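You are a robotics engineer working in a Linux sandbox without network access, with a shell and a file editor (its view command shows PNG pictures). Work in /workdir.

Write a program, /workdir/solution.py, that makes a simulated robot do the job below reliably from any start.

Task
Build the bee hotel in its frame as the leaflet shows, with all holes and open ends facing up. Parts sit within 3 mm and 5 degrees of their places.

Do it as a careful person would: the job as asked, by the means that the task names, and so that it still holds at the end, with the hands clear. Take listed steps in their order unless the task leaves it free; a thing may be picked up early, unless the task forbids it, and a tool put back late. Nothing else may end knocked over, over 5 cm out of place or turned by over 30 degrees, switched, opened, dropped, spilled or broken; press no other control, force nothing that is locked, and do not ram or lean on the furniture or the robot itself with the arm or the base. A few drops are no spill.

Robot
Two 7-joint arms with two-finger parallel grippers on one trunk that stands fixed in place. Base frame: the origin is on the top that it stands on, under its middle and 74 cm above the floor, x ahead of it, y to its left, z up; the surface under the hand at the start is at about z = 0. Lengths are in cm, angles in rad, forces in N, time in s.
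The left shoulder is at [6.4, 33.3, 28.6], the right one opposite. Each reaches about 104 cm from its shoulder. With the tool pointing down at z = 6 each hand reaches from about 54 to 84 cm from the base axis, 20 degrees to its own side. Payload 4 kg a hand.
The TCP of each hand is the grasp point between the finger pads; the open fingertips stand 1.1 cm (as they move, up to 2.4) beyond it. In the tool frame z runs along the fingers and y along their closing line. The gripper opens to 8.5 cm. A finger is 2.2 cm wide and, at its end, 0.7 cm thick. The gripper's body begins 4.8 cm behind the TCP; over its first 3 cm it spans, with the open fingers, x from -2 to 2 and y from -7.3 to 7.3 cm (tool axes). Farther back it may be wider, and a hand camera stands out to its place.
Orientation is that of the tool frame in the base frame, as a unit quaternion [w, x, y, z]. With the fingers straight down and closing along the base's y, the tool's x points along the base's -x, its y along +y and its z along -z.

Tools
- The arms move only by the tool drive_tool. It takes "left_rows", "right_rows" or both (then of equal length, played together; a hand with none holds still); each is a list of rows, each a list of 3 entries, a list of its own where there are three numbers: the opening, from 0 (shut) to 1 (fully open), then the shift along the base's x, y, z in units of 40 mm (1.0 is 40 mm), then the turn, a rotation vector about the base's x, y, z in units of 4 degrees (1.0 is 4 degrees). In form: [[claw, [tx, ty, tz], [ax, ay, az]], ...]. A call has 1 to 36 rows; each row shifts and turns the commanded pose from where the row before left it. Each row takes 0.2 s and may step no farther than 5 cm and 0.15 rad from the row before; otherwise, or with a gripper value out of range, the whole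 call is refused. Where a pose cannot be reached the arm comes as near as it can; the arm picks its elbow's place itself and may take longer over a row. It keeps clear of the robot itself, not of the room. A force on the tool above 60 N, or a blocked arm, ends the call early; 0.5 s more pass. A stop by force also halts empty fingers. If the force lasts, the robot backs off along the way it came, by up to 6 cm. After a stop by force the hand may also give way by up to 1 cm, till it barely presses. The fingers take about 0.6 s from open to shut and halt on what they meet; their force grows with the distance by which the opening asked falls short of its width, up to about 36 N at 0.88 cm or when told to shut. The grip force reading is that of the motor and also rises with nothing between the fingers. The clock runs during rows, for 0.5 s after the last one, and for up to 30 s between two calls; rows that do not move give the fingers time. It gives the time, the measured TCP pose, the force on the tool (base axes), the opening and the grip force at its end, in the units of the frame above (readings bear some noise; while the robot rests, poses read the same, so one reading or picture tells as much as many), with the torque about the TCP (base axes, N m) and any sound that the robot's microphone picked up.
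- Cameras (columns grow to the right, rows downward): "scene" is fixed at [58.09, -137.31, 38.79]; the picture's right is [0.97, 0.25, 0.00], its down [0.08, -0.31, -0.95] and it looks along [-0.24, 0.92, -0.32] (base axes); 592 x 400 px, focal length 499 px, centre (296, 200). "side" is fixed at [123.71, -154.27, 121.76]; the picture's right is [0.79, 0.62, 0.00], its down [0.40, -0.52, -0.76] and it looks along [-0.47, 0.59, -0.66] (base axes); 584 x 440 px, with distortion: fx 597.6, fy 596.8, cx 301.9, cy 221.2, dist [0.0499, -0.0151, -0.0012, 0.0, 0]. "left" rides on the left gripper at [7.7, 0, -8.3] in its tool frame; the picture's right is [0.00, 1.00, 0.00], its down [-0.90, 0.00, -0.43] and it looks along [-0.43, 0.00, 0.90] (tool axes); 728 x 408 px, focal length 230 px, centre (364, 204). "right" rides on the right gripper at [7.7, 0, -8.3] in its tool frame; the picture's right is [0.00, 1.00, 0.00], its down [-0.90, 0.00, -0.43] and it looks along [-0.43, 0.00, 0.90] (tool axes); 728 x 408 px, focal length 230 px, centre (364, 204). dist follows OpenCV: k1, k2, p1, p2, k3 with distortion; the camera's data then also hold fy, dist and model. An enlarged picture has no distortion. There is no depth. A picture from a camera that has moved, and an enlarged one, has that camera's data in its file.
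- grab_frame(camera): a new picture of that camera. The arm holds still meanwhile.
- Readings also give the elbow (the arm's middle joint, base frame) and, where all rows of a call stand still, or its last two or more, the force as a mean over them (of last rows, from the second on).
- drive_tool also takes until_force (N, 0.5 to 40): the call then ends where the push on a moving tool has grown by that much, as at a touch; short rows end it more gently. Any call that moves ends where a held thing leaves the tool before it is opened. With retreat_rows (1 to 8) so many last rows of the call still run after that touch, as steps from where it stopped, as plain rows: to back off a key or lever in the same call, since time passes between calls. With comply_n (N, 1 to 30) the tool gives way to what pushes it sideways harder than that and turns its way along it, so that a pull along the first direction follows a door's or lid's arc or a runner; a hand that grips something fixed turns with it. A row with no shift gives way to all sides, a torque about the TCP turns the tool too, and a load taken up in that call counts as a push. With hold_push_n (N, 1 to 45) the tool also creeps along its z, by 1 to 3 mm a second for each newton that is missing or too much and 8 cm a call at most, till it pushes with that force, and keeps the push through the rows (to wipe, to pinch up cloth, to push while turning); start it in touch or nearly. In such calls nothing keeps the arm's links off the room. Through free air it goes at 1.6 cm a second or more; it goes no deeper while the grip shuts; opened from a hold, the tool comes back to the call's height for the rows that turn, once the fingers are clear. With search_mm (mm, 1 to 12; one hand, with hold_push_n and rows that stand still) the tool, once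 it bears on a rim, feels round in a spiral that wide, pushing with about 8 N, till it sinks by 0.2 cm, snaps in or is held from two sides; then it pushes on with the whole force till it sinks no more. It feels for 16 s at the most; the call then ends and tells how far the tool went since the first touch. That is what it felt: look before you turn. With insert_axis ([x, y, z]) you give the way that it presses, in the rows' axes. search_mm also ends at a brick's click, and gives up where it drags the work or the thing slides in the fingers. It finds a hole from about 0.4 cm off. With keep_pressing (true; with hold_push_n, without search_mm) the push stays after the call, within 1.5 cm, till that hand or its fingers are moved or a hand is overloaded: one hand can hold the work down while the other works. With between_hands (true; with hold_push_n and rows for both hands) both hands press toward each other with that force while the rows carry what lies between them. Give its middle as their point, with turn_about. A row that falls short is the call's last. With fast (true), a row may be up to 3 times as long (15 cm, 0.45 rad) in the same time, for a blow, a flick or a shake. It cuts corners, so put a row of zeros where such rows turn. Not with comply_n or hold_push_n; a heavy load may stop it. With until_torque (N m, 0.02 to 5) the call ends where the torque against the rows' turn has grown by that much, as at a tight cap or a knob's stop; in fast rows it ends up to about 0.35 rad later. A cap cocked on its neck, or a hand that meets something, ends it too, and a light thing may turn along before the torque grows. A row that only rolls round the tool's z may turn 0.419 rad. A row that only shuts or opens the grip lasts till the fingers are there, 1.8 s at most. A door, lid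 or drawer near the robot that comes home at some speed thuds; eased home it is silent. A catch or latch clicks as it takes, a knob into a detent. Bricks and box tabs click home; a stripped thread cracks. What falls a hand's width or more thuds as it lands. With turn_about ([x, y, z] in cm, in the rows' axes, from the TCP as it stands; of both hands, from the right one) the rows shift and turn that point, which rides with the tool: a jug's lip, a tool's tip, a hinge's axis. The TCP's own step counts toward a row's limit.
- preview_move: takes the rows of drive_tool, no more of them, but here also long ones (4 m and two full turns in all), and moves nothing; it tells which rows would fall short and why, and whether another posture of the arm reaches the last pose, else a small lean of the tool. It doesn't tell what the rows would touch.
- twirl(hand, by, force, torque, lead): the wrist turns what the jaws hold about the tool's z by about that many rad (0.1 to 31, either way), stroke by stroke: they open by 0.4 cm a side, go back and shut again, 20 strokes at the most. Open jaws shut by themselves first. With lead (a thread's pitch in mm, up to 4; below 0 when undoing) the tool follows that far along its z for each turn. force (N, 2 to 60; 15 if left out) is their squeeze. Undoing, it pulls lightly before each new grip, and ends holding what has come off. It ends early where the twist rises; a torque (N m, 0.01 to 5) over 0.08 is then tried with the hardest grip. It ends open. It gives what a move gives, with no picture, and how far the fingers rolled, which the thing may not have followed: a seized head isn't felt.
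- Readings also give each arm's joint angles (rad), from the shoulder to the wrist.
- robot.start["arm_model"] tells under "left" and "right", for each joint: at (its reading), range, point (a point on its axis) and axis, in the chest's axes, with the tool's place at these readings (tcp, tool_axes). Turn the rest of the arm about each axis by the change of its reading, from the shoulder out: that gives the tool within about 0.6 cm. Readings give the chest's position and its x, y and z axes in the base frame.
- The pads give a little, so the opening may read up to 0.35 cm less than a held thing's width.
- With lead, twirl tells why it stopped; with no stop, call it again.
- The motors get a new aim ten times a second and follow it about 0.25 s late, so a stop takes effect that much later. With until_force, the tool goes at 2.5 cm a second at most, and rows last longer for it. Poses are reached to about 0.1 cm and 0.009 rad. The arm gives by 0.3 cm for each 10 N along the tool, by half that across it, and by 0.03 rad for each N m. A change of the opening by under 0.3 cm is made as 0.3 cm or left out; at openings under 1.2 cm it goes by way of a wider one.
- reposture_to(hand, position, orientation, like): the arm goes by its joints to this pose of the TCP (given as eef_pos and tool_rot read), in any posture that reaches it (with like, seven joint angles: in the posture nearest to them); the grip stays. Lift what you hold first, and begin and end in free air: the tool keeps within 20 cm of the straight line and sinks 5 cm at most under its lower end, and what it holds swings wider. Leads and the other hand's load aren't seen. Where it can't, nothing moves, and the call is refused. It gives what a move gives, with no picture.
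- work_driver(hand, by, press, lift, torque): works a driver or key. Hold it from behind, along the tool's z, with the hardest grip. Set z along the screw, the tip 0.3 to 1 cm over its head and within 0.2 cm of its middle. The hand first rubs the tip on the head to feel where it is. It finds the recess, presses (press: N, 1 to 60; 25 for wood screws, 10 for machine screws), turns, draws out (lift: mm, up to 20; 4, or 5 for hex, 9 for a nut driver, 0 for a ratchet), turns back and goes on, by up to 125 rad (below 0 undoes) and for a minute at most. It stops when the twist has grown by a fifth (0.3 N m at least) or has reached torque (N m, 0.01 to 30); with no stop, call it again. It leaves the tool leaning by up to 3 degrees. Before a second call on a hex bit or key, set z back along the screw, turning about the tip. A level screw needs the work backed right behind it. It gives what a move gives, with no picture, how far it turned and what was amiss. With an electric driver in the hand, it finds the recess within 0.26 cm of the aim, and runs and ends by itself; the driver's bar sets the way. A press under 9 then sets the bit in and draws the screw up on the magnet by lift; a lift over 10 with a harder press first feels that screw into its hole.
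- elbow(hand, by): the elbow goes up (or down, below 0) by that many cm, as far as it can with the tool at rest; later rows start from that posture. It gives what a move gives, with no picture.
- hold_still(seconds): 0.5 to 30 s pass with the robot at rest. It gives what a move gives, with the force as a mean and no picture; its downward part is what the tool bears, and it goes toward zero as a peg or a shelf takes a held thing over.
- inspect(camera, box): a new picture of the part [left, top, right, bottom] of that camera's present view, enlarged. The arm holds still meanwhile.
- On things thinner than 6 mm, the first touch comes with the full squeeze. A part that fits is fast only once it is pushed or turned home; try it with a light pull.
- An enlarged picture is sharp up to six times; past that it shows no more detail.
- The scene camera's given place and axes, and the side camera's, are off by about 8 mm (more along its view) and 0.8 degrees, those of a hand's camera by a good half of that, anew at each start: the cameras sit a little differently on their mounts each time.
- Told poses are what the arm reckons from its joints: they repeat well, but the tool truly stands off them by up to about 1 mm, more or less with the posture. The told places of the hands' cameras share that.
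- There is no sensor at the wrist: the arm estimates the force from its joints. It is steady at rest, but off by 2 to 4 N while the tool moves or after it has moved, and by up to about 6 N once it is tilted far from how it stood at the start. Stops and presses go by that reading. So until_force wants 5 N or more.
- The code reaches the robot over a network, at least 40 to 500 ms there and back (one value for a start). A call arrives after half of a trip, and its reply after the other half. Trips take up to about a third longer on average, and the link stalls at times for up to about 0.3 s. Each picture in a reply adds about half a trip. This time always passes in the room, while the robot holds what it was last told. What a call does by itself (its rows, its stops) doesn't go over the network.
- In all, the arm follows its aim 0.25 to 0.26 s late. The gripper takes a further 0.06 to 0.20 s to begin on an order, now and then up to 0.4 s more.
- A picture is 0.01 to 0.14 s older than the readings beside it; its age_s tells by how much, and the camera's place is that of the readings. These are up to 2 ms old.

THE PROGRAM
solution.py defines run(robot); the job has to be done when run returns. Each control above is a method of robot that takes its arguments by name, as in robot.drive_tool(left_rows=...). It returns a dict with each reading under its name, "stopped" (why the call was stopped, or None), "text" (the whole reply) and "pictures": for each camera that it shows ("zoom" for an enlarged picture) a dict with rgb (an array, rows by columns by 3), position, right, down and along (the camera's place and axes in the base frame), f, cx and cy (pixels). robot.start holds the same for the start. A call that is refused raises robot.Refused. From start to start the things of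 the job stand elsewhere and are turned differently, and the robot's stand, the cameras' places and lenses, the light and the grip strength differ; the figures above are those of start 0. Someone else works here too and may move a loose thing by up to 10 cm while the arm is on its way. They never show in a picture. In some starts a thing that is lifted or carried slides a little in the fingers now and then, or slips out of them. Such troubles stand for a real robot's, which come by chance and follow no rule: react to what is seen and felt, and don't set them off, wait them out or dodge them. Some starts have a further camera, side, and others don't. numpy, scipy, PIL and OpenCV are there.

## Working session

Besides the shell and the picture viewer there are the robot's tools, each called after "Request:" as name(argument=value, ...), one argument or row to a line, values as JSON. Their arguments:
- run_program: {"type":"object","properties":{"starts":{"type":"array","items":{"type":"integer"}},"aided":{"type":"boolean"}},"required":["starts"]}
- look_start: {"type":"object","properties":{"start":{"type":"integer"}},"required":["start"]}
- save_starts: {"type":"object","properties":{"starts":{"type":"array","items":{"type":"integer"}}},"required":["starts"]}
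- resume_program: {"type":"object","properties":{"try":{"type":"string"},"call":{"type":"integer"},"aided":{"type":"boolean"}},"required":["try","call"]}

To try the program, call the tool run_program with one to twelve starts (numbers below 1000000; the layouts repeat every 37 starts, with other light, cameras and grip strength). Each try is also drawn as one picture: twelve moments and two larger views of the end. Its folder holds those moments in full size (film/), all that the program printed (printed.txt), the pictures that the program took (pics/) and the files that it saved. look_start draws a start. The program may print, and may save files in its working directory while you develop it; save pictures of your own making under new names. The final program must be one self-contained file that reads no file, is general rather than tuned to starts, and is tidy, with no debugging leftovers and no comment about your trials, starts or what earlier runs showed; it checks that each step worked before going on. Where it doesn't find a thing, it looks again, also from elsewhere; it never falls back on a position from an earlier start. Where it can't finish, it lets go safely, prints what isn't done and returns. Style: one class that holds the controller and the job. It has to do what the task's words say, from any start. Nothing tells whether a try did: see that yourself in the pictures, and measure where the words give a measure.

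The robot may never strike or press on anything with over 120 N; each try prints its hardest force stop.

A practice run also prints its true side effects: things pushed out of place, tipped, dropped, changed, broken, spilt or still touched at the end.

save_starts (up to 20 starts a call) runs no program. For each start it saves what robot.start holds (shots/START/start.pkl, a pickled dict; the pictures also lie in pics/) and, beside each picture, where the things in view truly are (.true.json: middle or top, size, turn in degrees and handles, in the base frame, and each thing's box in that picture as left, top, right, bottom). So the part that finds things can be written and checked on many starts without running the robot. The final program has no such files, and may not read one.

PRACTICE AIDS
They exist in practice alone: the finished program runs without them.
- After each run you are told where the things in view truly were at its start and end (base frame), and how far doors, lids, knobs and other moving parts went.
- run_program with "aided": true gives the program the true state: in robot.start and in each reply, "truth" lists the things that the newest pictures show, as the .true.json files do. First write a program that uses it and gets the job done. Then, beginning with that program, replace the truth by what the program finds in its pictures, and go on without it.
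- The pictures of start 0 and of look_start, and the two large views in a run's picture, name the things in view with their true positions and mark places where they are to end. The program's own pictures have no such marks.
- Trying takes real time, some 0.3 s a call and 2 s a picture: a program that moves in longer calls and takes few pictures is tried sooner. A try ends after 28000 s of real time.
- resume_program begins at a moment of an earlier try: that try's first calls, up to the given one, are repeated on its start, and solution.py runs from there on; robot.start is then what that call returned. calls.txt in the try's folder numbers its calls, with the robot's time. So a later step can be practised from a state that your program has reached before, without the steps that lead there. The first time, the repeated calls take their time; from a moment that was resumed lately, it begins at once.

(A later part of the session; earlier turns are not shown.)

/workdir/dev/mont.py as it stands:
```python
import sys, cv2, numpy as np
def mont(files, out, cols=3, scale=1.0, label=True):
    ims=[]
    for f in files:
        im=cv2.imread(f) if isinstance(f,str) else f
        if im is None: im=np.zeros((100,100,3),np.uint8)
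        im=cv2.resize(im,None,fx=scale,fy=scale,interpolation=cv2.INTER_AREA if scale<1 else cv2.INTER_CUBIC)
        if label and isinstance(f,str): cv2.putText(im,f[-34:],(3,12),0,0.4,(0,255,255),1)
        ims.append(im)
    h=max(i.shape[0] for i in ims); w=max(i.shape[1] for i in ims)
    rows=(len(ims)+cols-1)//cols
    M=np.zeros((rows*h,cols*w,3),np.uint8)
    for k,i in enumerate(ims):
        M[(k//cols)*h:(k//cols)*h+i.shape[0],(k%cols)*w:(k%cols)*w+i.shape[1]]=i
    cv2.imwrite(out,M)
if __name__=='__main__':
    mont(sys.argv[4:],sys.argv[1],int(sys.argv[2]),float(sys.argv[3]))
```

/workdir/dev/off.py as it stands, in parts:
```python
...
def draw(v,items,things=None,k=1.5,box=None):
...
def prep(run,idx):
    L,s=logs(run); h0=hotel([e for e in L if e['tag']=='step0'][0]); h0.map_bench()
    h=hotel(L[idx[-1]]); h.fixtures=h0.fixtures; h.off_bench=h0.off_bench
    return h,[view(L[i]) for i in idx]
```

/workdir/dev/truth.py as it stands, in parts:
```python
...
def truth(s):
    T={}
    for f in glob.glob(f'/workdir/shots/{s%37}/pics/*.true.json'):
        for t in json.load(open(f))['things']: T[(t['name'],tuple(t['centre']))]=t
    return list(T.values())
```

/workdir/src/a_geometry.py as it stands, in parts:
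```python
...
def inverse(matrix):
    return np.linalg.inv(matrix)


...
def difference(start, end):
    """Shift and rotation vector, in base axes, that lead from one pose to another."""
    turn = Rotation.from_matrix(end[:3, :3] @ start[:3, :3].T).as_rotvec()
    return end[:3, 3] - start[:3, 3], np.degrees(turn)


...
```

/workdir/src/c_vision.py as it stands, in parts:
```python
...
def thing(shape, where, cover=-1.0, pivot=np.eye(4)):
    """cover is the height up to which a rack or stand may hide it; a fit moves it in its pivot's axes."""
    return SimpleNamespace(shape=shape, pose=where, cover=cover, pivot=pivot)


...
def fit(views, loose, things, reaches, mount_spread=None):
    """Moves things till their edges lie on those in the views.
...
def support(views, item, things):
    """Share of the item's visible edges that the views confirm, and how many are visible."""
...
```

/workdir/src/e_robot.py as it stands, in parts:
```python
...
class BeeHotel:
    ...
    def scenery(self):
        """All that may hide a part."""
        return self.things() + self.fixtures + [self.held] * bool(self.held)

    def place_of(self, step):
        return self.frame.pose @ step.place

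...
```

```bash
cd /workdir; grep -n "#23[3-9]\|#24[0-5]" runs/027_start88/notes.txt | cut -c1-170; ls runs/027_start88 | head; tail -30 runs/027_start88/printed.txt | cut -c1-200; cat dev/pv.py; cat dev/off.py; cat src/z_dev.py
```

```text
418:    frame [ 43.1  -54.02  -0.01] 0.13 (0.89,438) #233
419:    across (0.93,612) #234
420:    in hand [-0.17  0.01  1.37  0.1  -2.63 -0.04] (0.86,60) (0.98,58)  #234
421:  entered [-0.16  0.06 -0.88  0.03  0.75 -0.28] #234
422:  seated 0.00 [-0.14  0.02 -0.27  0.03  0.75 -0.28] #234
423:    frame [ 43.1  -54.03   0.01] 0.08 (0.87,415) #235
424:  check [ 0.01 -0.05  0.    0.03  0.01 -0.  ] (0.42,40) #235
425:  locate thin cane [ 34.87 -49.76  10.73] [-0.23  0.64 -0.73] 0.70 #239
426:! rescue thin cane 11.51 [ 35.9  -52.64  13.98] [ 34.43 -31.6   13.73 321.32  -4.26  -5.32] #239
427:  gone thin cane [ 0.04 -0.04  0.07] (0.31,70) #240
428:  locate thin cane [ 34.94 -49.56  10.44] [-0.25  0.63 -0.74] 0.68 #244
429:! rescue thin cane 11.72 [ 36.04 -52.37  13.72] [ 34.41 -31.19  13.31 322.45  -4.51  -5.86] #244
430:  seen thin cane [-0.04 -0.04  0.13] (0.47,70) #245
calls.txt
film
film.png
log.pkl
notes.txt
pics
printed.txt
solution.py
trace.pkl
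Stopping: the thin cane could not be set in its place
Not done: thin cane, log, roof board, roof board
"""pv.py k box run:idx[r] ...   overlay of logged state"""
from off import *
k=float(sys.argv[1]); box=eval(sys.argv[2]); ims=[]
for a in sys.argv[3:]:
    run,i=a.split(':'); raw=i.endswith('r'); i=int(i.rstrip('r')); L,s=logs(run); e=L[i]; v=view(e); h=hotel(e); T=[t for t in h.things() if t]
    if e.get('held'): T.append(thing(SHAPES[e['held'][0]],v.tool@e['held'][1]))
    v.tag='%s %d %s'%(run,i,v.tag); ims.append(draw(v,[] if raw else T,T,k,box))
mont(ims,'/workdir/dev/m1.png',max(1,int(1600/ims[0].shape[1])))
import sys, glob, pickle, time, importlib, cv2, numpy as np
sys.path.insert(0,'/workdir'); sys.path.insert(0,'/workdir/dev')
from solution import *
import solution as S
from mont import mont
from truth import truth
np.set_printoptions(precision=3,suppress=True,linewidth=200)
SHAPES={s.name:s for s in vars(S).values() if isinstance(s,SimpleNamespace) and hasattr(s,'edges')}
def logs(run):
    d=glob.glob(f'/workdir/runs/{run}'+('' if '_' in run else '_*'))[0]
    return pickle.load(open(d+'/log.pkl','rb')), int(d.split('start')[1].split('_')[0])
def hotel(e):
    h=BeeHotel.__new__(BeeHotel); h.camera_in_tool=e['cit']; h.mounts={'right':e['mount'],'scene':e['mount']}; h.measured=lambda: e['tool']; h.note=lambda *a: None; h.steps=leaflet(); h.fixtures=[]; h.missed=[]; h.held=None; h.attempts=0; h.random=np.random.default_rng(0); h.gap=8.5; h.cast=e.get('cast',np.zeros(2)); h.reply={'right_finger_gap':e['gap']}
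    h.frame=None if e['frame'] is None else thing(FRAME,e['frame'].copy())
    h.loose=[thing(SHAPES[n],p.copy()) for n,p in e['loose']]; h.built=[thing(SHAPES[n],p.copy()) for n,p in e['built']]
    return h
def view(e,mount=None):
    h=hotel(e)
    if mount is not None: h.mounts['right']=mount
    rgb=cv2.imdecode(e['png'],1); v=h.view_of(dict(e['pic'],rgb=rgb),e.get('camera','right')); v.rgb=rgb; v.tag=e['tag']; return v
def draw(v,items,things=None,k=1.5,box=None):
    im=cv2.resize(v.rgb[:,:,::-1],None,fx=k,fy=k,interpolation=cv2.INTER_CUBIC)
    for it in items:
        p,t=visible_edges(v,it,things or items)
        if not len(p): continue
        _,miss,st=match_edges(v,p,t,0.15); u,d=project(v,p)
        for q,m,s,dd in zip(u,miss,st,d):
            good=s>6 and abs(m)<0.04+0.6*dd/v.focal
            cv2.circle(im,tuple(np.round(((q+0.5)*k-0.5)*8).astype(int)),7,(255,255,0) if good else (255,0,255),-1,cv2.LINE_AA,3)
    if box is not None: im=im[int(box[1]*k):int(box[3]*k),int(box[0]*k):int(box[2]*k)]
    cv2.putText(im,v.tag,(3,14),0,0.5,(0,255,255),1)
    return im
def short(T):
    return np.r_[T[:3,3],np.degrees(Rotation.from_matrix(T[:3,:3]).as_rotvec())]
def prep(run,idx):
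    L,s=logs(run); h0=hotel([e for e in L if e['tag']=='step0'][0]); h0.map_bench()
    h=hotel(L[idx[-1]]); h.fixtures=h0.fixtures; h.off_bench=h0.off_bench
    return h,[view(L[i]) for i in idx]


import pickle, time
np.set_printoptions(precision=3, suppress=True, linewidth=200)
class Dev(BeeHotel):
    def __init__(self, robot):
        self.log = []; self.trace = []; self.notes = open('notes.txt', 'w'); self.tag = 'survey'
        super().__init__(robot)
    def view_of(self, picture, camera):
        v = super().view_of(picture, camera)
        if not hasattr(self, 'steps'): return v
        ok, jpg = cv2.imencode('.png', picture['rgb'])
        self.log.append(dict(tag=self.tag, pic={k: w for k, w in picture.items() if k != 'rgb'}, png=jpg, gap=self.reply['right_finger_gap'], mount=self.mounts[camera].copy(), camera=camera, tool=self.measured(), cit=self.camera_in_tool,
                             frame=None if self.frame is None else self.frame.pose.copy(), loose=[(t.shape.name, t.pose.copy()) for t in self.loose], built=[(t.shape.name, t.pose.copy()) for t in self.built], held=self.held and (self.held.shape.name, self.in_hand.copy())))
        return v
    def drive(self, path, **options):
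        try: ok = super().drive(path, **options)
        except InterruptedError:
            self.note('  lost in path of', len(path), 'foot', self.missed[-1].pose[:3, 3]); raise
        r = self.reply
        s, t = difference(path[-1], self.measured())
        self.trace.append((self.tag, len(path), options, r['t'], r['right_eef_pos'], s, t, r['right_force'], r['right_finger_gap'], r['right_joint angles'], r['stopped']))
        if r['stopped'] and not options: self.note('STOP', r['stopped'])
        return ok
    def save(self):
        pickle.dump(self.log, open('log.pkl', 'wb')); pickle.dump(self.trace, open('trace.pkl', 'wb')); self.notes.close()
    def note(self, *a):
        if a[0] == '== step': a = (a[0], getattr(self, 'count', a[1] - 1) + 1, *a[2:]); self.tag = 'step%d' % a[1]
        if a[0] == '  gripped': self.gripped = self.in_hand; return
        print(*[('(%.2f,%d)' % x if isinstance(x, tuple) and len(x) == 2 else '%.2f' % x if isinstance(x, float) else x.round(2) if isinstance(x, np.ndarray) else x) for x in a], '#%d' % (len(self.log) - 1), file=self.notes)
def run(robot):
    h = Dev(robot)
    try: h.build()
    finally: h.save()
```

```bash
cd /workdir; cat src/c_vision.py
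```

```text
# ---------------------------------------------------------------- vision
# A view is a picture with its camera's pose; a thing is a shape with its pose.

def thing(shape, where, cover=-1.0, pivot=np.eye(4)):
    """cover is the height up to which a rack or stand may hide it; a fit moves it in its pivot's axes."""
    return SimpleNamespace(shape=shape, pose=where, cover=cover, pivot=pivot)


def obstacle(solids, where):
    return thing(SimpleNamespace(solids=solids), where)


COLUMN = obstacle([disc(5.0, 0, 35), disc(7.5, 11, 35)], level(*SHOULDER[:2]))


def without(things, item):
    return [other for other in things if other is not item]


def corners_of(item):
    return apply(item.pose, np.vstack([body.corners for body in item.shape.solids]))


def middle_of(part):
    return apply(part.pose, part.shape.middle)


def project(view, points):
    """Pixel indices and depths of points."""
    local = (points - view.pose[:3, 3]) @ view.pose[:3, :3]
    depth = np.maximum(local[..., 2], 1e-3)
    return view.focal * local[..., :2] / depth[..., None] + view.centre, depth


def sample(image, pixels):
    pixels = pixels.astype(np.float32)
    return cv2.remap(image, pixels[..., 0], pixels[..., 1], cv2.INTER_LINEAR, borderMode=cv2.BORDER_REPLICATE)


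def in_sight(view, points, things):
    """Which points lie in the picture and are hidden neither by the things nor by the robot."""
    pixels, depth = project(view, points)
    size = np.array(view.image.shape[1::-1])
    seen = (depth > 3) & np.all((pixels > 4) & (pixels < size - 5), axis=1)
    eye = view.pose[:3, 3]
    for other in [view.gripper, COLUMN, *things]:
        if not seen.any():
            break
        outline = project(view, corners_of(other))[0]
        near = seen & np.all((pixels > outline.min(axis=0)) & (pixels < outline.max(axis=0)), axis=1)
        if near.any():
            back = inverse(other.pose)
            seen[near] = ~hidden(other.shape.solids, apply(back, points[near]), apply(back, eye))
    return seen


def usable_part(view):
    """For each pixel, how well it serves to look down on things: steeply, and past the gripper."""
    rows, columns = np.indices(view.image.shape[:2])[:, 2::4, 2::4]
    rays = unit(np.dstack([columns - view.centre[0], rows - view.centre[1], np.full(rows.shape, view.focal)]))
    points = apply(view.pose, 25 * rays.reshape(-1, 3))
    free = cv2.erode(in_sight(view, points, []).reshape(rows.shape).astype(np.float32), np.ones((5, 5)))
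    steepness = np.clip((-rays @ view.pose[2, :3] - 0.5) / 0.35, 0, 1).astype(np.float32)
    return cv2.resize(free * steepness, view.image.shape[1::-1])


def visible_edges(view, item, things):
    """Points and tangents of the item's edges that the view should show."""
    edges, turn = item.shape.edges, item.pose[:3, :3].T
    points = apply(item.pose, edges[:, :3])
    tangent, first, second = edges[:, 3:6] @ turn, edges[:, 6:9] @ turn, edges[:, 9:12] @ turn
    rounding = edges[:, 12:]
    to_eye = view.pose[:3, 3] - points
    to_eye -= dot(to_eye, tangent)[:, None] * tangent
    sees_first, sees_second = dot(to_eye, first) > 0, dot(to_eye, second) > 0
    faceless = ~edges[:, 6:9].any(axis=1)
    sine = np.minimum(rounding / np.linalg.norm(to_eye, axis=1, keepdims=True), 1)
    aside = np.cross(tangent, unit(to_eye)) * np.where(sees_second & ~sees_first, -1, 1)[:, None]
    outline = sine * unit(to_eye) + np.sqrt(1 - sine ** 2) * aside
    points = points + rounding * np.where((sees_first & sees_second)[:, None], unit(first + second), outline)
    keep = (sees_first | sees_second | faceless) & (points[:, 2] > item.cover)
    keep[keep] = in_sight(view, points[keep], [item, *without(things, item)])
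    return points[keep], tangent[keep]


def match_edges(view, points, tangents, reach):
    """Looks across each edge, as far as the reach, for a step in colour.

    Gives for each point the plane through the eye in which the step lies, the point's
    distance from that plane, and the step's strength (zero where there is none).
    """
    pixels, depth = project(view, points)
    along = unit(project(view, points + 0.01 * tangents)[0] - pixels)
    across = along[:, ::-1] * (1, -1)
    span = np.maximum(reach * view.focal / depth, 1.5)[:, None]
    limit = np.ceil(min(span.max(), 25)) + 1
    steps = np.arange(-limit, limit + 0.1, 0.5)
    line = pixels[:, None] + steps[None, :, None] * across[:, None]
    profile = sum(sample(view.image, line + k * along[:, None]) for k in (-1.2, 0, 1.2)) / 3
    slope = np.linalg.norm(profile[:, 2:] - profile[:, :-2], axis=2)
    left, middle, right, steps = slope[:, :-2], slope[:, 1:-1], slope[:, 2:], steps[2:-2]
    peaks = (middle >= left) & (middle > right) & (np.abs(steps) <= span)
    merit = np.sqrt(middle) * peaks * np.exp(-(steps / span) ** 2)
    best = np.arange(len(points)), merit.argmax(axis=1)
    curve = np.minimum(left[best] - 2 * middle[best] + right[best], -1e-6)
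    offset = steps[best[1]] + np.clip(0.25 * (left[best] - right[best]) / curve, -0.25, 0.25)
    ray = np.c_[(pixels + offset[:, None] * across - view.centre) / view.focal, np.ones(len(points))]
    planes = unit(np.cross(ray, np.c_[along, np.zeros(len(points))])) @ view.pose[:3, :3].T
    return planes, dot(planes, points - view.pose[:3, 3]), middle[best] * (merit[best] > 0)


def motion_rows(planes, points, about):
    """Change of the points' distances from the planes per shift and turn in a pose's own axes."""
    axes = about[:3, :3]
    return np.c_[planes @ axes, np.radians(np.cross(points - about[:3, 3], planes)) @ axes]


def fit(views, loose, things, reaches, mount_spread=None):
    """Moves things till their edges lie on those in the views.

    loose lists (thing, spread): the spread is the uncertainty of its present pose, three
    shifts and three turns in its pivot's axes. With mount_spread the cameras' poses are fitted
    too, by a part that all of them share and a small one of each view's own; the shared part
    is returned.
    """
    spreads = [spread for _, spread in loose]
    if mount_spread is not None:
        spreads += [mount_spread] + [[0.03] * 3 + [0.04] * 3] * len(views)
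    prior = 1 / np.maximum(np.concatenate(spreads), 1e-5) ** 2
    total, shared = np.zeros(len(prior)), 6 * len(loose)
    for reach in reaches:
        rows, misses, trust = [], [], []
        for v, view in enumerate(views):
            for i, (item, _) in enumerate(loose):
                points, tangents = visible_edges(view, item, things)
                if len(points) < 3:
                    continue
                planes, miss, strength = match_edges(view, points, tangents, reach)
                row = np.zeros((len(points), len(prior)))
                row[:, 6 * i:6 * i + 6] = motion_rows(planes, points, item.pose @ item.pivot)
                if mount_spread is not None:
                    own = shared + 6 * (v + 1)
                    row[:, shared:shared + 6] = row[:, own:own + 6] = -motion_rows(planes, points, view.pose)
                noise = np.hypot(0.06, 0.8 * project(view, points)[1] / view.focal)
                rows.append(row)
                misses.append(miss)
                trust.append(np.clip((strength - 4) / 16, 0, 1) / noise ** 2)
        if not rows:
            break
        rows, misses, trust = np.vstack(rows), np.concatenate(misses), np.concatenate(trust)
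        step = np.zeros(len(prior))
        for _ in range(6):
            weighted = rows.T * (trust / (1 + ((misses + rows @ step) / (0.35 * reach)) ** 2))
            step = -np.linalg.solve(weighted @ rows + np.diag(prior), weighted @ misses + prior * total)
        total += step
        steps = step.reshape(-1, 6)
        for (item, _), move in zip(loose, steps):
            item.pose = item.pose @ item.pivot @ pose(move[:3], move[3:]) @ inverse(item.pivot)
        for view, move in zip(views, steps[len(loose) + 1:]):
            move = move + steps[len(loose)]
            view.pose = view.pose @ pose(move[:3], move[3:])
    return None if mount_spread is None else pose(total[shared:shared + 3], total[shared + 3:shared + 6])


def support(views, item, things):
    """Share of the item's visible edges that the views confirm, and how many are visible."""
    hits = [np.zeros(0)]
    for view in views:
        points, tangents = visible_edges(view, item, things)
        if len(points):
            _, miss, strength = match_edges(view, points, tangents, 0.15)
            allowed = 0.04 + 0.6 * project(view, points)[1] / view.focal
            hits.append(np.clip((strength - 3) / 6, 0, 1) * (np.abs(miss) < allowed))
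    hits = np.concatenate(hits)
    return hits.sum() / max(len(hits), 1), len(hits)


def edge_field(image):
    """Each pixel's edge direction as a doubled-angle vector whose length saturates with contrast."""
    dx, dy = (cv2.Sobel(image, cv2.CV_32F, *order, scale=0.125) for order in ((1, 0), (0, 1)))
    xx, yy, xy = (cv2.transform(a * b, np.ones((1, 3))) for a, b in ((dx, dx), (dy, dy), (dx, dy)))
    return np.dstack([xx - yy, 2 * xy]) / (xx + yy + 50.0)[..., None]


def doubled(along):
    """What the edge field holds on an edge that runs in that direction."""
    x, y = along[..., 0], along[..., 1]
    return np.stack([y * y - x * x, -2 * x * y], axis=-1)


def scan(views, item, things, about, ranges):
    """Moves the item to the best of a grid of poses; ranges are shifts and turns in the axes of about."""
    moves = np.stack(np.meshgrid(*ranges), axis=-1).reshape(-1, 6)
    turns = Rotation.from_rotvec(np.radians(moves[:, 3:])).as_matrix()
    scores = -1e-6 * np.linalg.norm(moves, axis=1)
    for view in views:
        points, tangents = visible_edges(view, item, things)
        if len(points) < 10:
            continue
        sparse = slice(None, None, len(points) // 300 + 1)
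        points, tangents = points[sparse], tangents[sparse]
        along = unit(project(view, points + 0.01 * tangents)[0] - project(view, points)[0])
        moved = apply(about, apply(inverse(about), points) @ turns.transpose(0, 2, 1) + moves[:, None, :3])
        field = cv2.GaussianBlur(edge_field(view.image), (0, 0), 1.2)
        scores += dot(sample(field, project(view, moved)[0]), doubled(along)).mean(axis=1)
    best = moves[scores.argmax()]
    item.pose = about @ pose(best[:3], best[3:]) @ inverse(about) @ item.pose


def span(limit, step):
    count = round(limit / step)
    return np.arange(-count, count + 1) * step


def off_tint(colours, shape):
    """How far colours are from a shape's, in logarithms of red and blue over green; bright light makes it paler."""
    tints, own = np.log((colours[..., ::2] + 1) / (colours[..., 1:2] + 1)), np.array(shape.tint)
    strength = np.clip(dot(tints, own) / dot(own, own), np.interp(colours.max(axis=-1), (180, 230), (1, 0.5)), 1)
    return np.linalg.norm(tints - strength[..., None] * own, axis=-1)


def off_colour(views, item, things):
    """How far what the views show at the item is from its colour."""
    points = apply(item.pose, item.shape.skin)
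    others = without(things, item)
    colours = [sample(view.image, project(view, points)[0][None])[0][in_sight(view, points, others)] for view in views]
    return off_tint(np.median(np.vstack(colours), axis=0), item.shape) if sum(map(len, colours)) else 9.0


def showing(views, item, things):
    """The views that show the item's colour where it should be; in the others something unknown may hide it."""
    return [view for view in views if off_colour([view], item, things) < 0.35]


def best_views(views, point, count):
    """The views that show a point nearest and most steeply."""
    merits = [sample(view.usable, project(view, point)[0][None, None])[0, 0] * in_sight(view, point[None], [])[0]
              / np.linalg.norm(view.pose[:3, 3] - point) for view in views]
    return [views[i] for i in np.argsort(merits)[::-1][:count] if merits[i] > 0.002]


def plan_of_edges(views, height, corner, size, cell):
    """Mean edge field of the views, laid on the level plane at that height."""
    total, weights = np.zeros((size[1], size[0], 2), np.float32), np.full(size[::-1], 0.3, np.float32)
    grid = np.array([[cell, 0, corner[0]], [0, cell, corner[1]], [0, 0, height], [0, 0, 1]])
    for view in views:
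        lens = np.array([[view.focal, 0, view.centre[0]], [0, view.focal, view.centre[1]], [0, 0, 1]])
        warp = lens @ inverse(view.pose)[:3] @ grid
        flags = cv2.INTER_LINEAR | cv2.WARP_INVERSE_MAP
        weight = cv2.warpPerspective(view.usable, warp, size, flags=flags)
        if weight.any():
            flat = cv2.warpPerspective(view.image, warp, size, flags=flags, borderMode=cv2.BORDER_REPLICATE)
            total += edge_field(flat) * weight[..., None]
            weights += weight
    return total / weights[..., None]


def best_matches(plan, corner, cell, points, tangents, yaws):
    """Yields the places (x, y, yaw) at which level edges fit a plan of edges, best first."""
    half = int(np.linalg.norm(points[:, :2], axis=1).max() / cell) + 2
    size = [cv2.getOptimalDFTSize(n + half) for n in plan.shape[:2]]
    padded = np.zeros((*size, 2), np.float32)
    padded[:plan.shape[0], :plan.shape[1]] = plan
    spectrum = cv2.dft(padded)
    best, best_yaw = np.zeros(size, np.float32), np.zeros(size, np.float32)
    for yaw in yaws:
        cells = np.round(apply(level(yaw=yaw), points)[:, :2] / cell).astype(int)
        template = np.zeros_like(padded)
        np.add.at(template, (cells[:, 1], cells[:, 0]), doubled(apply(level(yaw=yaw), tangents)) / len(points))
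        score = cv2.idft(cv2.mulSpectrums(spectrum, cv2.dft(template), 0, conjB=True), flags=cv2.DFT_SCALE)[..., 0]
        best_yaw[score > best] = yaw
        best = np.maximum(best, score)
    while True:
        _, score, _, (column, row) = cv2.minMaxLoc(best)
        if score < 0.2:
            return
        yield corner[0] + column * cell, corner[1] + row * cell, float(best_yaw[row, column])
        cv2.circle(best, (column, row), int(0.7 / cell), 0, -1)


def level_edges(shape, height):
    """Points and tangents of the shape's level edges at that height."""
    edges = shape.edges
    corners = edges[:, :3] + edges[:, 12:] * unit(edges[:, 6:9] + edges[:, 9:12])
    keep = (np.abs(corners[:, 2] - height) < 0.1) & (np.abs(edges[:, 5]) < 0.1)
    return corners[keep], edges[keep, 3:6]
```

```bash
cd /workdir/dev; python3 pv.py 3 "(230,130,500,330)" 027_start88:235r 027_start88:235 027_start88:237r 027_start88:238r
```

```text
(no output)
```

View /workdir/dev/m1.png

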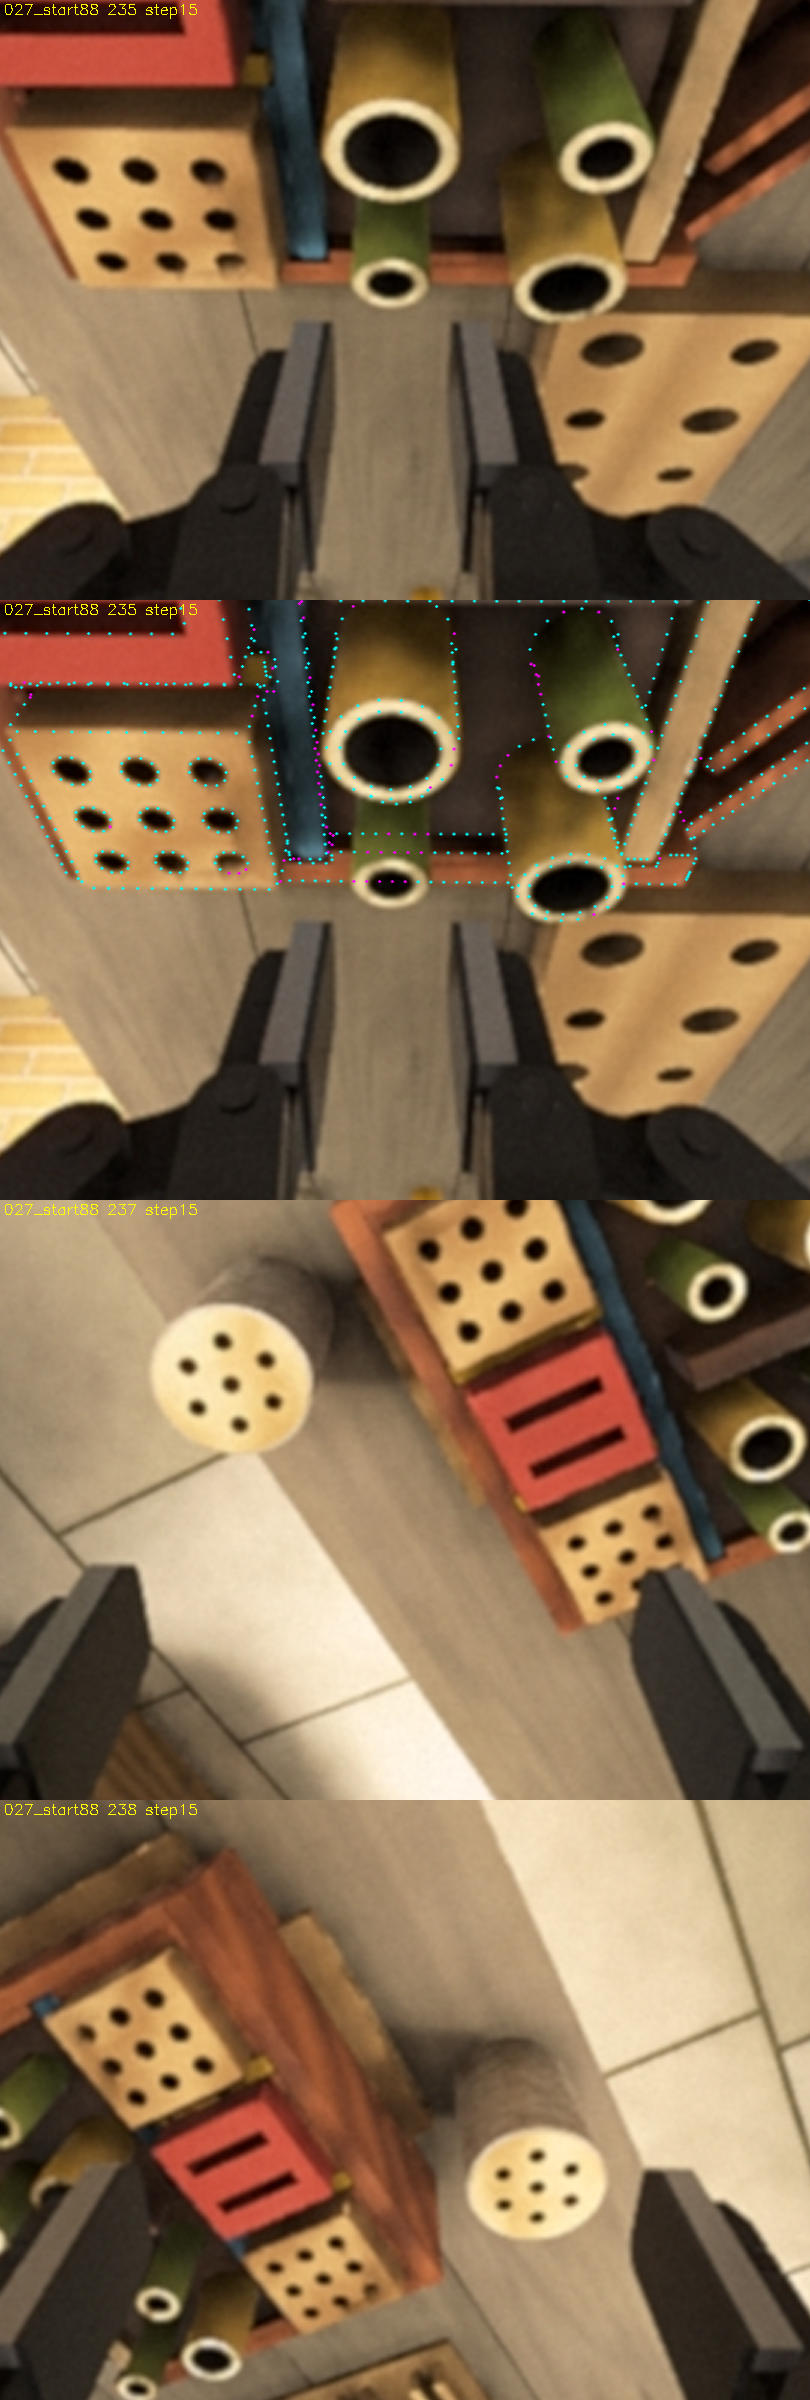

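```bash
cd /workdir/dev; cat ../src/b_models.py | sed -n 1,271p
```

```text
# ---------------------------------------------------------------- the kit
# A part's origin is the middle of its foot; z is up and the fingers close along y.
# The frame's origin is under the middle of its bottom wall's outer face; x points away
# from the gable.

FLOOR, WALL_TOP, LEDGE_TOP, RAIL_TOP, RING_TOP = 1.21, 7.2, 5.54, 4.16, 2.77
PLATE_X, RING_X, APEX_X, ROOF_PITCH = -11.037, -19.168, -26.065, 35.0
PLATE_THICKNESS, CANE_HEIGHT = 1.0, 8.92
IN_RACK = {"seat": 0.6, "holder": 2.6}
THICK_HOLES = [(-1.856, -2.81), (1.856, 2.81), (-1.856, 6.323), (1.856, -6.323)]
THIN_HOLES = [(x, -y) for x, y in THICK_HOLES]
BORES = list(product((-1.404, 0, 1.404), repeat=2))
SLOTS = (-1.005, 1.005)


def roof_axes(side):
    """Axes at the gable's tip with x along one roof; y points inward for side -1."""
    return level(APEX_X, yaw=side * (90 - ROOF_PITCH))


def frame_shape():
    solids = [solid(rectangle(-0.88, 0, -9.624, 9.624), 0, WALL_TOP),
              solid(rectangle(-1.184, -0.88, -2.485, 2.485), FLOOR, WALL_TOP),
              solid([(-26.059, 0), (-24.732, 1.9), (-23.331, 0.954), (-23.331, -0.954),
                     (-24.732, -1.9)], FLOOR, 10.01)]
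    for side in (-1, 1):
        walls = [(-16.856, -0.88, 8.89, 9.624, 0, WALL_TOP),
                 (-6.163, -0.88, 8.437, 8.89, FLOOR, WALL_TOP),
                 (-14.803, -7.275, 8.437, 8.89, FLOOR, WALL_TOP),
                 (-16.856, -15.906, 8.437, 8.89, FLOOR, WALL_TOP),
                 (-1.184, -0.88, 3.401, 8.437, FLOOR, WALL_TOP),
                 (-14.338, -7.725, 7.945, 8.437, FLOOR, LEDGE_TOP)]
        solids += [solid(rectangle(x0, x1, side * y0, side * y1), z0, z1)
                   for x0, x1, y0, y1, z0, z1 in walls]
        rails = [(2.434, 15.003, 0, 0.591, 0), (15.003, 15.54, 0, 1.693, 0),
                 (6.723, 11.221, 1.702, 2.293, FLOOR)]
        for u0, u1, v0, v1, bottom in rails:
            outline = np.c_[rectangle(u0, u1, -side * v0, -side * v1), np.zeros(4)]
            solids.append(solid(apply(roof_axes(side), outline)[:, :2], bottom, RAIL_TOP))
    edges = np.vstack([outer_edges(solids, foot=False), rim(RING_X, 0, RING_TOP, 3.139),
                       rim(RING_X, 0, RING_TOP, 2.773, hole=True)])
    skin = [(x, y, WALL_TOP) for x in range(-16, 0) for y in (-9.25, 9.25)]
    return SimpleNamespace(name="frame", solids=solids, edges=edges, skin=skin, symmetry=360)


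def part_shape(name, solids, edges, length, width, height, **traits):
    """Of the traits, tint is the colour, depth how far down the fingers grip, symmetry the least turn
    that leaves the part as it was, seat the height at which it stands ready, holder the height of the
    rack or stand round it, slack its play along x and y in its place, and holes the spots where its top is open."""
    low, high = solids[0].corners.min(axis=0), solids[0].corners.max(axis=0)
    core = product(*(np.linspace(a + 0.6, b - 0.6, 1 + int((b - a) / 1.6)) if b - a > 2.5 else [(a + b) / 2]
                     for a, b in zip(low, high)))
    skin = [(x * length, 0, z * height) for x in (-0.3, -0.1, 0.1, 0.3) for z in (0.45, 0.6, 0.75)]
    traits = {"skin": skin, "top": height, "depth": 3.0, "symmetry": 180, "seat": 0.0, "holder": 0.0,
              "slack": (0.1, 0.1), "grip_step": 180, "holes": [], **traits}
    return SimpleNamespace(name=name, solids=solids, edges=np.vstack(edges), core=np.array(list(core)),
                           middle=UP * traits["top"] / 2, length=length, width=width, height=height, **traits)


def box_part(name, length, width, height, marks=(), **traits):
    body = solid(rectangle(-length / 2, length / 2, -width / 2, width / 2), 0, height)
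    return part_shape(name, [body], [solid_edges(body, 0.1), *marks], length, width, height, **traits)


def round_part(name, radius, height, marks, **traits):
    edges = [flanks(radius, height), rim(0, 0, 0, radius, face=-UP), *marks]
    return part_shape(name, [disc(radius, 0, height)], edges, 2 * radius, 2 * radius, height,
                      symmetry=0, grip_step=15, holes=[(0, 0)], **traits)


def slot(x0, x1, y0, y1, z):
    """Rim of a rectangular opening in a top face."""
    corners = np.c_[rectangle(x0, x1, y0, y1), np.full(4, z)]
    return np.vstack([straight_edge(a, b, unit(np.cross(UP, b - a)), UP)
                      for a, b in zip(corners, np.roll(corners, -1, axis=0))])


def grooved_shelf(**traits):
    """Its grooves lie on its -y side."""
    solids = [solid(rectangle(x0, x1, y0, y1), 0, 6.0) for x0, x1, y0, y1 in (
        (-8.7, 8.7, -0.15, 0.5), (-8.7, -3.387, -0.5, -0.15), (-2.475, 2.475, -0.5, -0.15), (3.387, 8.7, -0.5, -0.15))]
    return part_shape("grooved shelf", solids, [outer_edges(solids, rounding=0.05)], 17.4, 1.0, 6.0,
                      symmetry=360, **traits)


def cane_plate(**traits):
    """Its length and width are those of its handle."""
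    holes = [rim(x, y, PLATE_THICKNESS, radius, hole=True)
             for places, radius in ((THICK_HOLES, 1.262), (THIN_HOLES, 0.911)) for x, y in places]
    solids = [solid(rectangle(-3.695, 3.695, -8.32, 8.32), 0, PLATE_THICKNESS),
              solid(rectangle(-2.945, 2.945, -0.57, 0.57), PLATE_THICKNESS, 3.37)]
    edges = [solid_edges(solids[0]), solid_edges(solids[1], 0.1, foot=False), *holes]
    skin = [(x, y, PLATE_THICKNESS) for x in (-3.4, 0, 3.4) for y in range(-7, 8, 2)]
    return part_shape("cane plate", solids, edges, 5.89, 1.14, 3.37, skin=skin, top=PLATE_THICKNESS, **traits)


def cane(name, radius, **traits):
    marks = [rim(0, 0, CANE_HEIGHT, radius - 0.09), rim(0, 0, CANE_HEIGHT, radius - 0.32, hole=True)]
    return round_part(name, radius, CANE_HEIGHT, marks, depth=2.6, **traits)


FRAME = frame_shape()
CLEATS = [solid(rectangle(*box), 0, 1.2) for box in (
    (0, 1.7, -5.6, 5.6), (-27.8, -26, -3, 3), (-14, -3, -11.4, -9.6), (-14, -3, 9.6, 11.4))]
FLOOR_AND_RING = [solid([(-0.5, -9.2), (-0.5, 9.2), (-19.0, 9.2), (-25.5, 0), (-19.0, -9.2)], 0, FLOOR),
                  solid([(RING_X, 0) + 3.139 * direction(a)[:2] for a in range(0, 360, 30)], 0, RING_TOP)]
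GROOVED_SHELF = grooved_shelf(slack=(0.12, 0.06), tint=(-0.34, 0.1), **IN_RACK)
PLAIN_SHELF = box_part("plain shelf", 17.4, 1.0, 6.0, tint=(0.18, -0.37), depth=1.8, slack=(0.16, 0.06), **IN_RACK)
DIVIDER = box_part("divider", 5.4, 0.8, 6.0, tint=(0.26, -1.08), slack=(0.12, 0.06), **IN_RACK)
DRILLED_BLOCK = box_part("drilled block", 4.81, 4.86, 7.4, [rim(x, y, 7.4, 0.38, hole=True) for x, y in BORES],
                         tint=(0.28, -0.47), depth=1.3, grip_step=90, holes=BORES)
LACEWING_BLOCK = box_part("lacewing block", 4.85, 4.8, 7.4, [slot(x - 0.343, x + 0.343, -1.7, 1.7, 7.4) for x in SLOTS],
                          tint=(0.88, -0.22), depth=1.3, grip_step=90, holes=list(product(SLOTS, (-1, 0, 1))))
CANE_PLATE = cane_plate(tint=(0.22, -0.17), depth=2.0)
THICK_CANE = cane("thick cane", 1.19, tint=(0.25, -0.8), slack=(0.06, 0.06))
THIN_CANE = cane("thin cane", 0.84, tint=(-0.04, -0.78), slack=(0.06, 0.06), holder=2.55)
LOG = round_part("log", 2.687, 7.855, tint=(0.13, -0.28), depth=1.8, marks=[
    rim(0, 0, 7.855, 2.6), rim(0, 0, 7.855, 0.332, hole=True)])
ROOF = box_part("roof board", 12.5, 1.0, 8.8, tint=(-0.29, -0.25), slack=(0.1, 0.06), **IN_RACK)
KIT = (GROOVED_SHELF, PLAIN_SHELF, DIVIDER, DRILLED_BLOCK, LACEWING_BLOCK, CANE_PLATE, THICK_CANE, THIN_CANE, LOG, ROOF)


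def leaflet():
    """The steps in order: part, place in the frame, height at which it enters, and offset from which it comes in."""
    steps = [(GROOVED_SHELF, level(-6.719, 0, FLOOR, 90), WALL_TOP),
             (PLAIN_SHELF, level(-15.355, 0, FLOOR, 90), WALL_TOP)]
    steps += [(DIVIDER, level(-3.70, y, FLOOR), WALL_TOP) for y in (-2.943, 2.943)]
    steps += [(DRILLED_BLOCK, level(-3.70, y, FLOOR), WALL_TOP) for y in (-5.89, 5.89)]
    steps += [(LACEWING_BLOCK, level(-3.70, 0, FLOOR, 90), WALL_TOP),
              (CANE_PLATE, level(PLATE_X, 0, LEDGE_TOP), WALL_TOP)]
    steps += [(shape, level(PLATE_X + x, y, FLOOR, 90), LEDGE_TOP + PLATE_THICKNESS)
              for shape, holes in ((THICK_CANE, THICK_HOLES), (THIN_CANE, THIN_HOLES)) for x, y in holes]
    steps += [(LOG, level(RING_X, 0, FLOOR), RING_TOP)]
    steps = [(*step, np.eye(4)) for step in steps]
    steps += [(ROOF, roof_axes(side) @ level(8.662, -side * 1.147, FLOOR), RAIL_TOP, level(1.8, side * 1.6))
              for side in (-1, 1)]
    return [SimpleNamespace(shape=shape, place=place, entry=entry, approach=approach)
            for shape, place, entry, approach in steps]


# ---------------------------------------------------------------- the robot

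SHOULDER = np.array([6.0, -33.0, 28.57])
MAST = np.array([-4.0, 0.0, 0.0])
WRIST_BEHIND_TCP = 30.95
WRIST_REACH = (25.5, 71.8)
FULL_GAP = 8.5
TOOL_DOWN = pose(turn=(0, 180, 0))


def fingertip(gap):
    """How far the fingertips stand beyond the TCP."""
    return np.sqrt(5.715 ** 2 - (3.68 - (FULL_GAP - gap) / 2) ** 2) - 3.272


def gripper_solids(gap):
    """The fingers, their links and the palm, in tool axes."""
    tip, pad = fingertip(gap), gap / 2
    solids = [solid(rectangle(-2.0, 2.0, -7.3, 7.3), -12, -4.8)]
    for side in (-1, 1):
        solids.append(solid(rectangle(-1.25, 1.25, side * (pad - 0.08), side * (pad + 1.4)), tip - 4, tip + 0.1))
        solids.append(solid(rectangle(-2.2, 2.2, side * (pad - 0.08), side * (pad + 4.5)), tip - 6.5, tip - 3.0))
    return solids


@lru_cache(maxsize=256)
def gripper_points(gap):
    """Points on the outside of the gripper and its camera, in tool axes."""
    tip, pad = fingertip(gap), gap / 2
    sections = np.array([  # half thickness, inner and outer half width, place along the tool
        (1.1, pad, pad + 0.65, tip), (1.1, pad, pad + 1.3, tip - 0.5), (1.1, pad, pad + 1.3, tip - 2.0),
        (2.0, pad, pad + 1.3, tip - 3.8), (2.0, pad, pad + 3.2, tip - 4.4), (2.0, 0, max(6.2, pad + 3.1), tip - 7.0),
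        (3.8, 0, 3.8, -8.0), (4.5, 0, 4.5, -14.0), (4.5, 0, 4.5, -20.0)])
    points = [(x, y, z) for x in (6.2, 7.8, 9.5) for y in (-1.3, 0, 1.3) for z in (-7.3, -9.0, -11.0)]
    for first, second in zip(sections, sections[1:]):
        for x, inner, outer, z in np.linspace(first, second, 1 + int(abs(first[3] - second[3]) / 1.3), endpoint=False):
            outline = [(share * x, outer) for share in (-0.5, 0, 0.5)]
            outline += product((-x, x), np.linspace(inner, outer, 2 + int((outer - inner) / 1.4)))
            points += [(a, side * b, z) for a, b in outline for side in (-1, 1)]
    return np.array(points)


def clearance(tool, gap, things):
    """Least distance of the gripper from the bench and the things."""
    points = apply(tool, gripper_points(gap))
    least = points[:, 2].min()
    for other in things:
        if np.linalg.norm(other.pose[:2, 3] - tool[:2, 3]) < 32:
            local = apply(inverse(other.pose), points)
            least = min(least, *((local @ s.normals.T - s.offsets).max(axis=1).min() for s in other.shape.solids))
    return least


def grip_pose(shape, lean):
    """Tool pose in a part's axes; the tool leans about the closing line, toward its camera's side if above 0."""
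    corner = 1.1 * abs(np.sin(np.radians(lean)))
    tips = pose((0, 0, shape.height - shape.depth + corner), (0, -lean, 0)) @ TOOL_DOWN
    return pose((0.5 * shape.depth * np.tan(np.radians(lean)), 0, 0)) @ tips @ pose((0, 0, -fingertip(shape.width)))


def gap_for(shape, grip):
    """A part's size along the closing line of a tool pose given in its axes."""
    return np.linalg.norm(unit(grip[:2, 1]) * (shape.length, shape.width))


def way_out(tool, height):
    """The steepest shift that keeps between the fingers whatever is there, and rises by that height."""
    steepest = UP - tool[2, 1] * tool[:3, 1]
    return steepest * height / steepest[2]


def downward(x, y, z, yaw):
    """Tool pose with the fingers straight down and the camera looking along the yaw."""
    return level(x, y, z, yaw) @ TOOL_DOWN


def to_polar(tool):
    """Tool pose as radius, bearing and height about the arm's column, own yaw and lean."""
    offset = tool[:3, 3] - SHOULDER
    bearing = heading(offset)
    turned = level(yaw=-bearing) @ tool @ TOOL_DOWN
    lean = unit(np.cross(UP, turned[:3, 2])) * tilt(turned)
    yaw = heading((pose(turn=-lean) @ turned)[:3, 0]) % 360
    return np.array([np.hypot(*offset[:2]), bearing, tool[2, 3], yaw, *lean[:2]])


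def from_polar(polar):
    radius, bearing, height, yaw, *lean = polar
    return level(*SHOULDER[:2], 0, bearing) @ pose((radius, 0, height), (*lean, 0)) @ downward(0, 0, 0, yaw)


def wrist_of(tool):
    return tool[:3, 3] - WRIST_BEHIND_TCP * tool[:3, 2]


def strain(tool, shifts=0.0):
    """By how much the shifted tool pose is beyond the arm's ease: in reach, in roll, in a backward lean,
    near the robot's mast, and with a low wrist out at the side, where things beside the work area may stand."""
    tcp, wrist = (point + shifts - SHOULDER for point in (tool[:3, 3], wrist_of(tool)))
    bearing, wrist_bearing = (np.degrees(np.arctan2(point[..., 1], point[..., 0])) for point in (tcp, wrist))
    tcp_off, wrist_off = (np.linalg.norm((point + SHOULDER - MAST)[..., :2], axis=-1) for point in (tcp, wrist))
    own_yaw = (to_polar(tool)[[1, 3]].sum() - bearing) % 360
    reach, backward = np.linalg.norm(wrist, axis=-1), -dot(unit(wrist * (1, 1, 0)), tool[:3, 2])
    excesses = [WRIST_REACH[0] - reach, reach - WRIST_REACH[1], np.abs(own_yaw - 180) - 155, 50 * (backward - 0.74),
                15 - tcp_off, 10 - wrist_off, np.minimum(np.abs(wrist_bearing) - 60, 2 - wrist[..., 2])]
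    return np.maximum(excesses, 0).sum(axis=0)


def wrist_in_reach(tool):
    return WRIST_REACH[0] <= np.linalg.norm(wrist_of(tool) - SHOULDER) <= WRIST_REACH[1]


def leaned_into_reach(tool):
    """The pose, leaning inward or outward just enough for the arm to reach it."""
    bearing, far = heading(tool[:3, 3] - SHOULDER), to_polar(tool)[0] > 45
    axis = direction(bearing + (-90 if far else 90))
    for angle in np.arange(0, 45, 0.5):
        leaned = nudged(tool, turn=angle * axis)
        if wrist_in_reach(leaned):
            return leaned
    return tool


def away_from_column(tool):
    """Poses that lead from one close to the arm's column round to its front, and out to where the hand can turn."""
    radius, bearing, height, yaw, *lean = to_polar(tool)
    front = np.clip(bearing, -55, 65)
    way = [[radius, front, height, yaw, *lean], [22.0, front, height, yaw, 0, 0]]
    return [leaned_into_reach(from_polar(polar)) for polar in way if radius < 22]
```

```bash
cd /workdir/dev; cat > t30.py <<'EOF'
from off import *
h,vs=prep('027_start88',[235])
v=vs[0]; step=h.steps[15]
h.held=None
seen=thing(step.shape,h.place_of(step)); h.built.append(seen)
ims=[draw(v,[seen],h.scenery(),8,(330,170,400,250))]
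print(support([v],seen,h.scenery()))
fit([v], [(seen, [0.2, 0.2, 0.1, 0.5, 0.5, 0])], h.scenery(), (0.3, 0.2, 0.12, 0.08))
print(np.r_[difference(np.eye(4), inverse(h.place_of(step)) @ seen.pose)],support([v],seen,h.scenery()))
ims.append(draw(v,[seen],h.scenery(),8,(330,170,400,250)))
mont(ims,'m1.png',2)
print(truth(88) if 0 else '')
EOF
python3 t30.py; cat truth.py | head -20; grep -n "thin" ../runs/027_start88/*.txt | head -5
```

```text
(np.float64(0.40783316297456623), 40)
[ 0.03  -0.059  0.007  0.039  0.034 -0.   ] (np.float64(0.4232634508982301), 40)

import json,glob,pickle,numpy as np
def truth(s):
    T={}
    for f in glob.glob(f'/workdir/shots/{s%37}/pics/*.true.json'):
        for t in json.load(open(f))['things']: T[(t['name'],tuple(t['centre']))]=t
    return list(T.values())
../runs/027_start88/notes.txt:306:pick thin cane 6.54 [ 25.03 -17.07   0.  ] [ 24.81  39.94   8.76 185.06   0.     0.  ] #171
../runs/027_start88/notes.txt:307:  seen thin cane [-0.03 -0.09  0.  ] (0.88,59) #172
../runs/027_start88/notes.txt:308:  seen thin cane [-0.06 -0.02  0.  ] (0.92,59) #173
../runs/027_start88/notes.txt:333:pick thin cane 8.71 [ 25.07 -28.71   0.  ] [ 19.72  12.7    8.9  182.3   -0.36   8.99] #186
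../runs/027_start88/notes.txt:334:  seen thin cane [-0.06 -0.02 -0.  ] (0.91,59) #187
```

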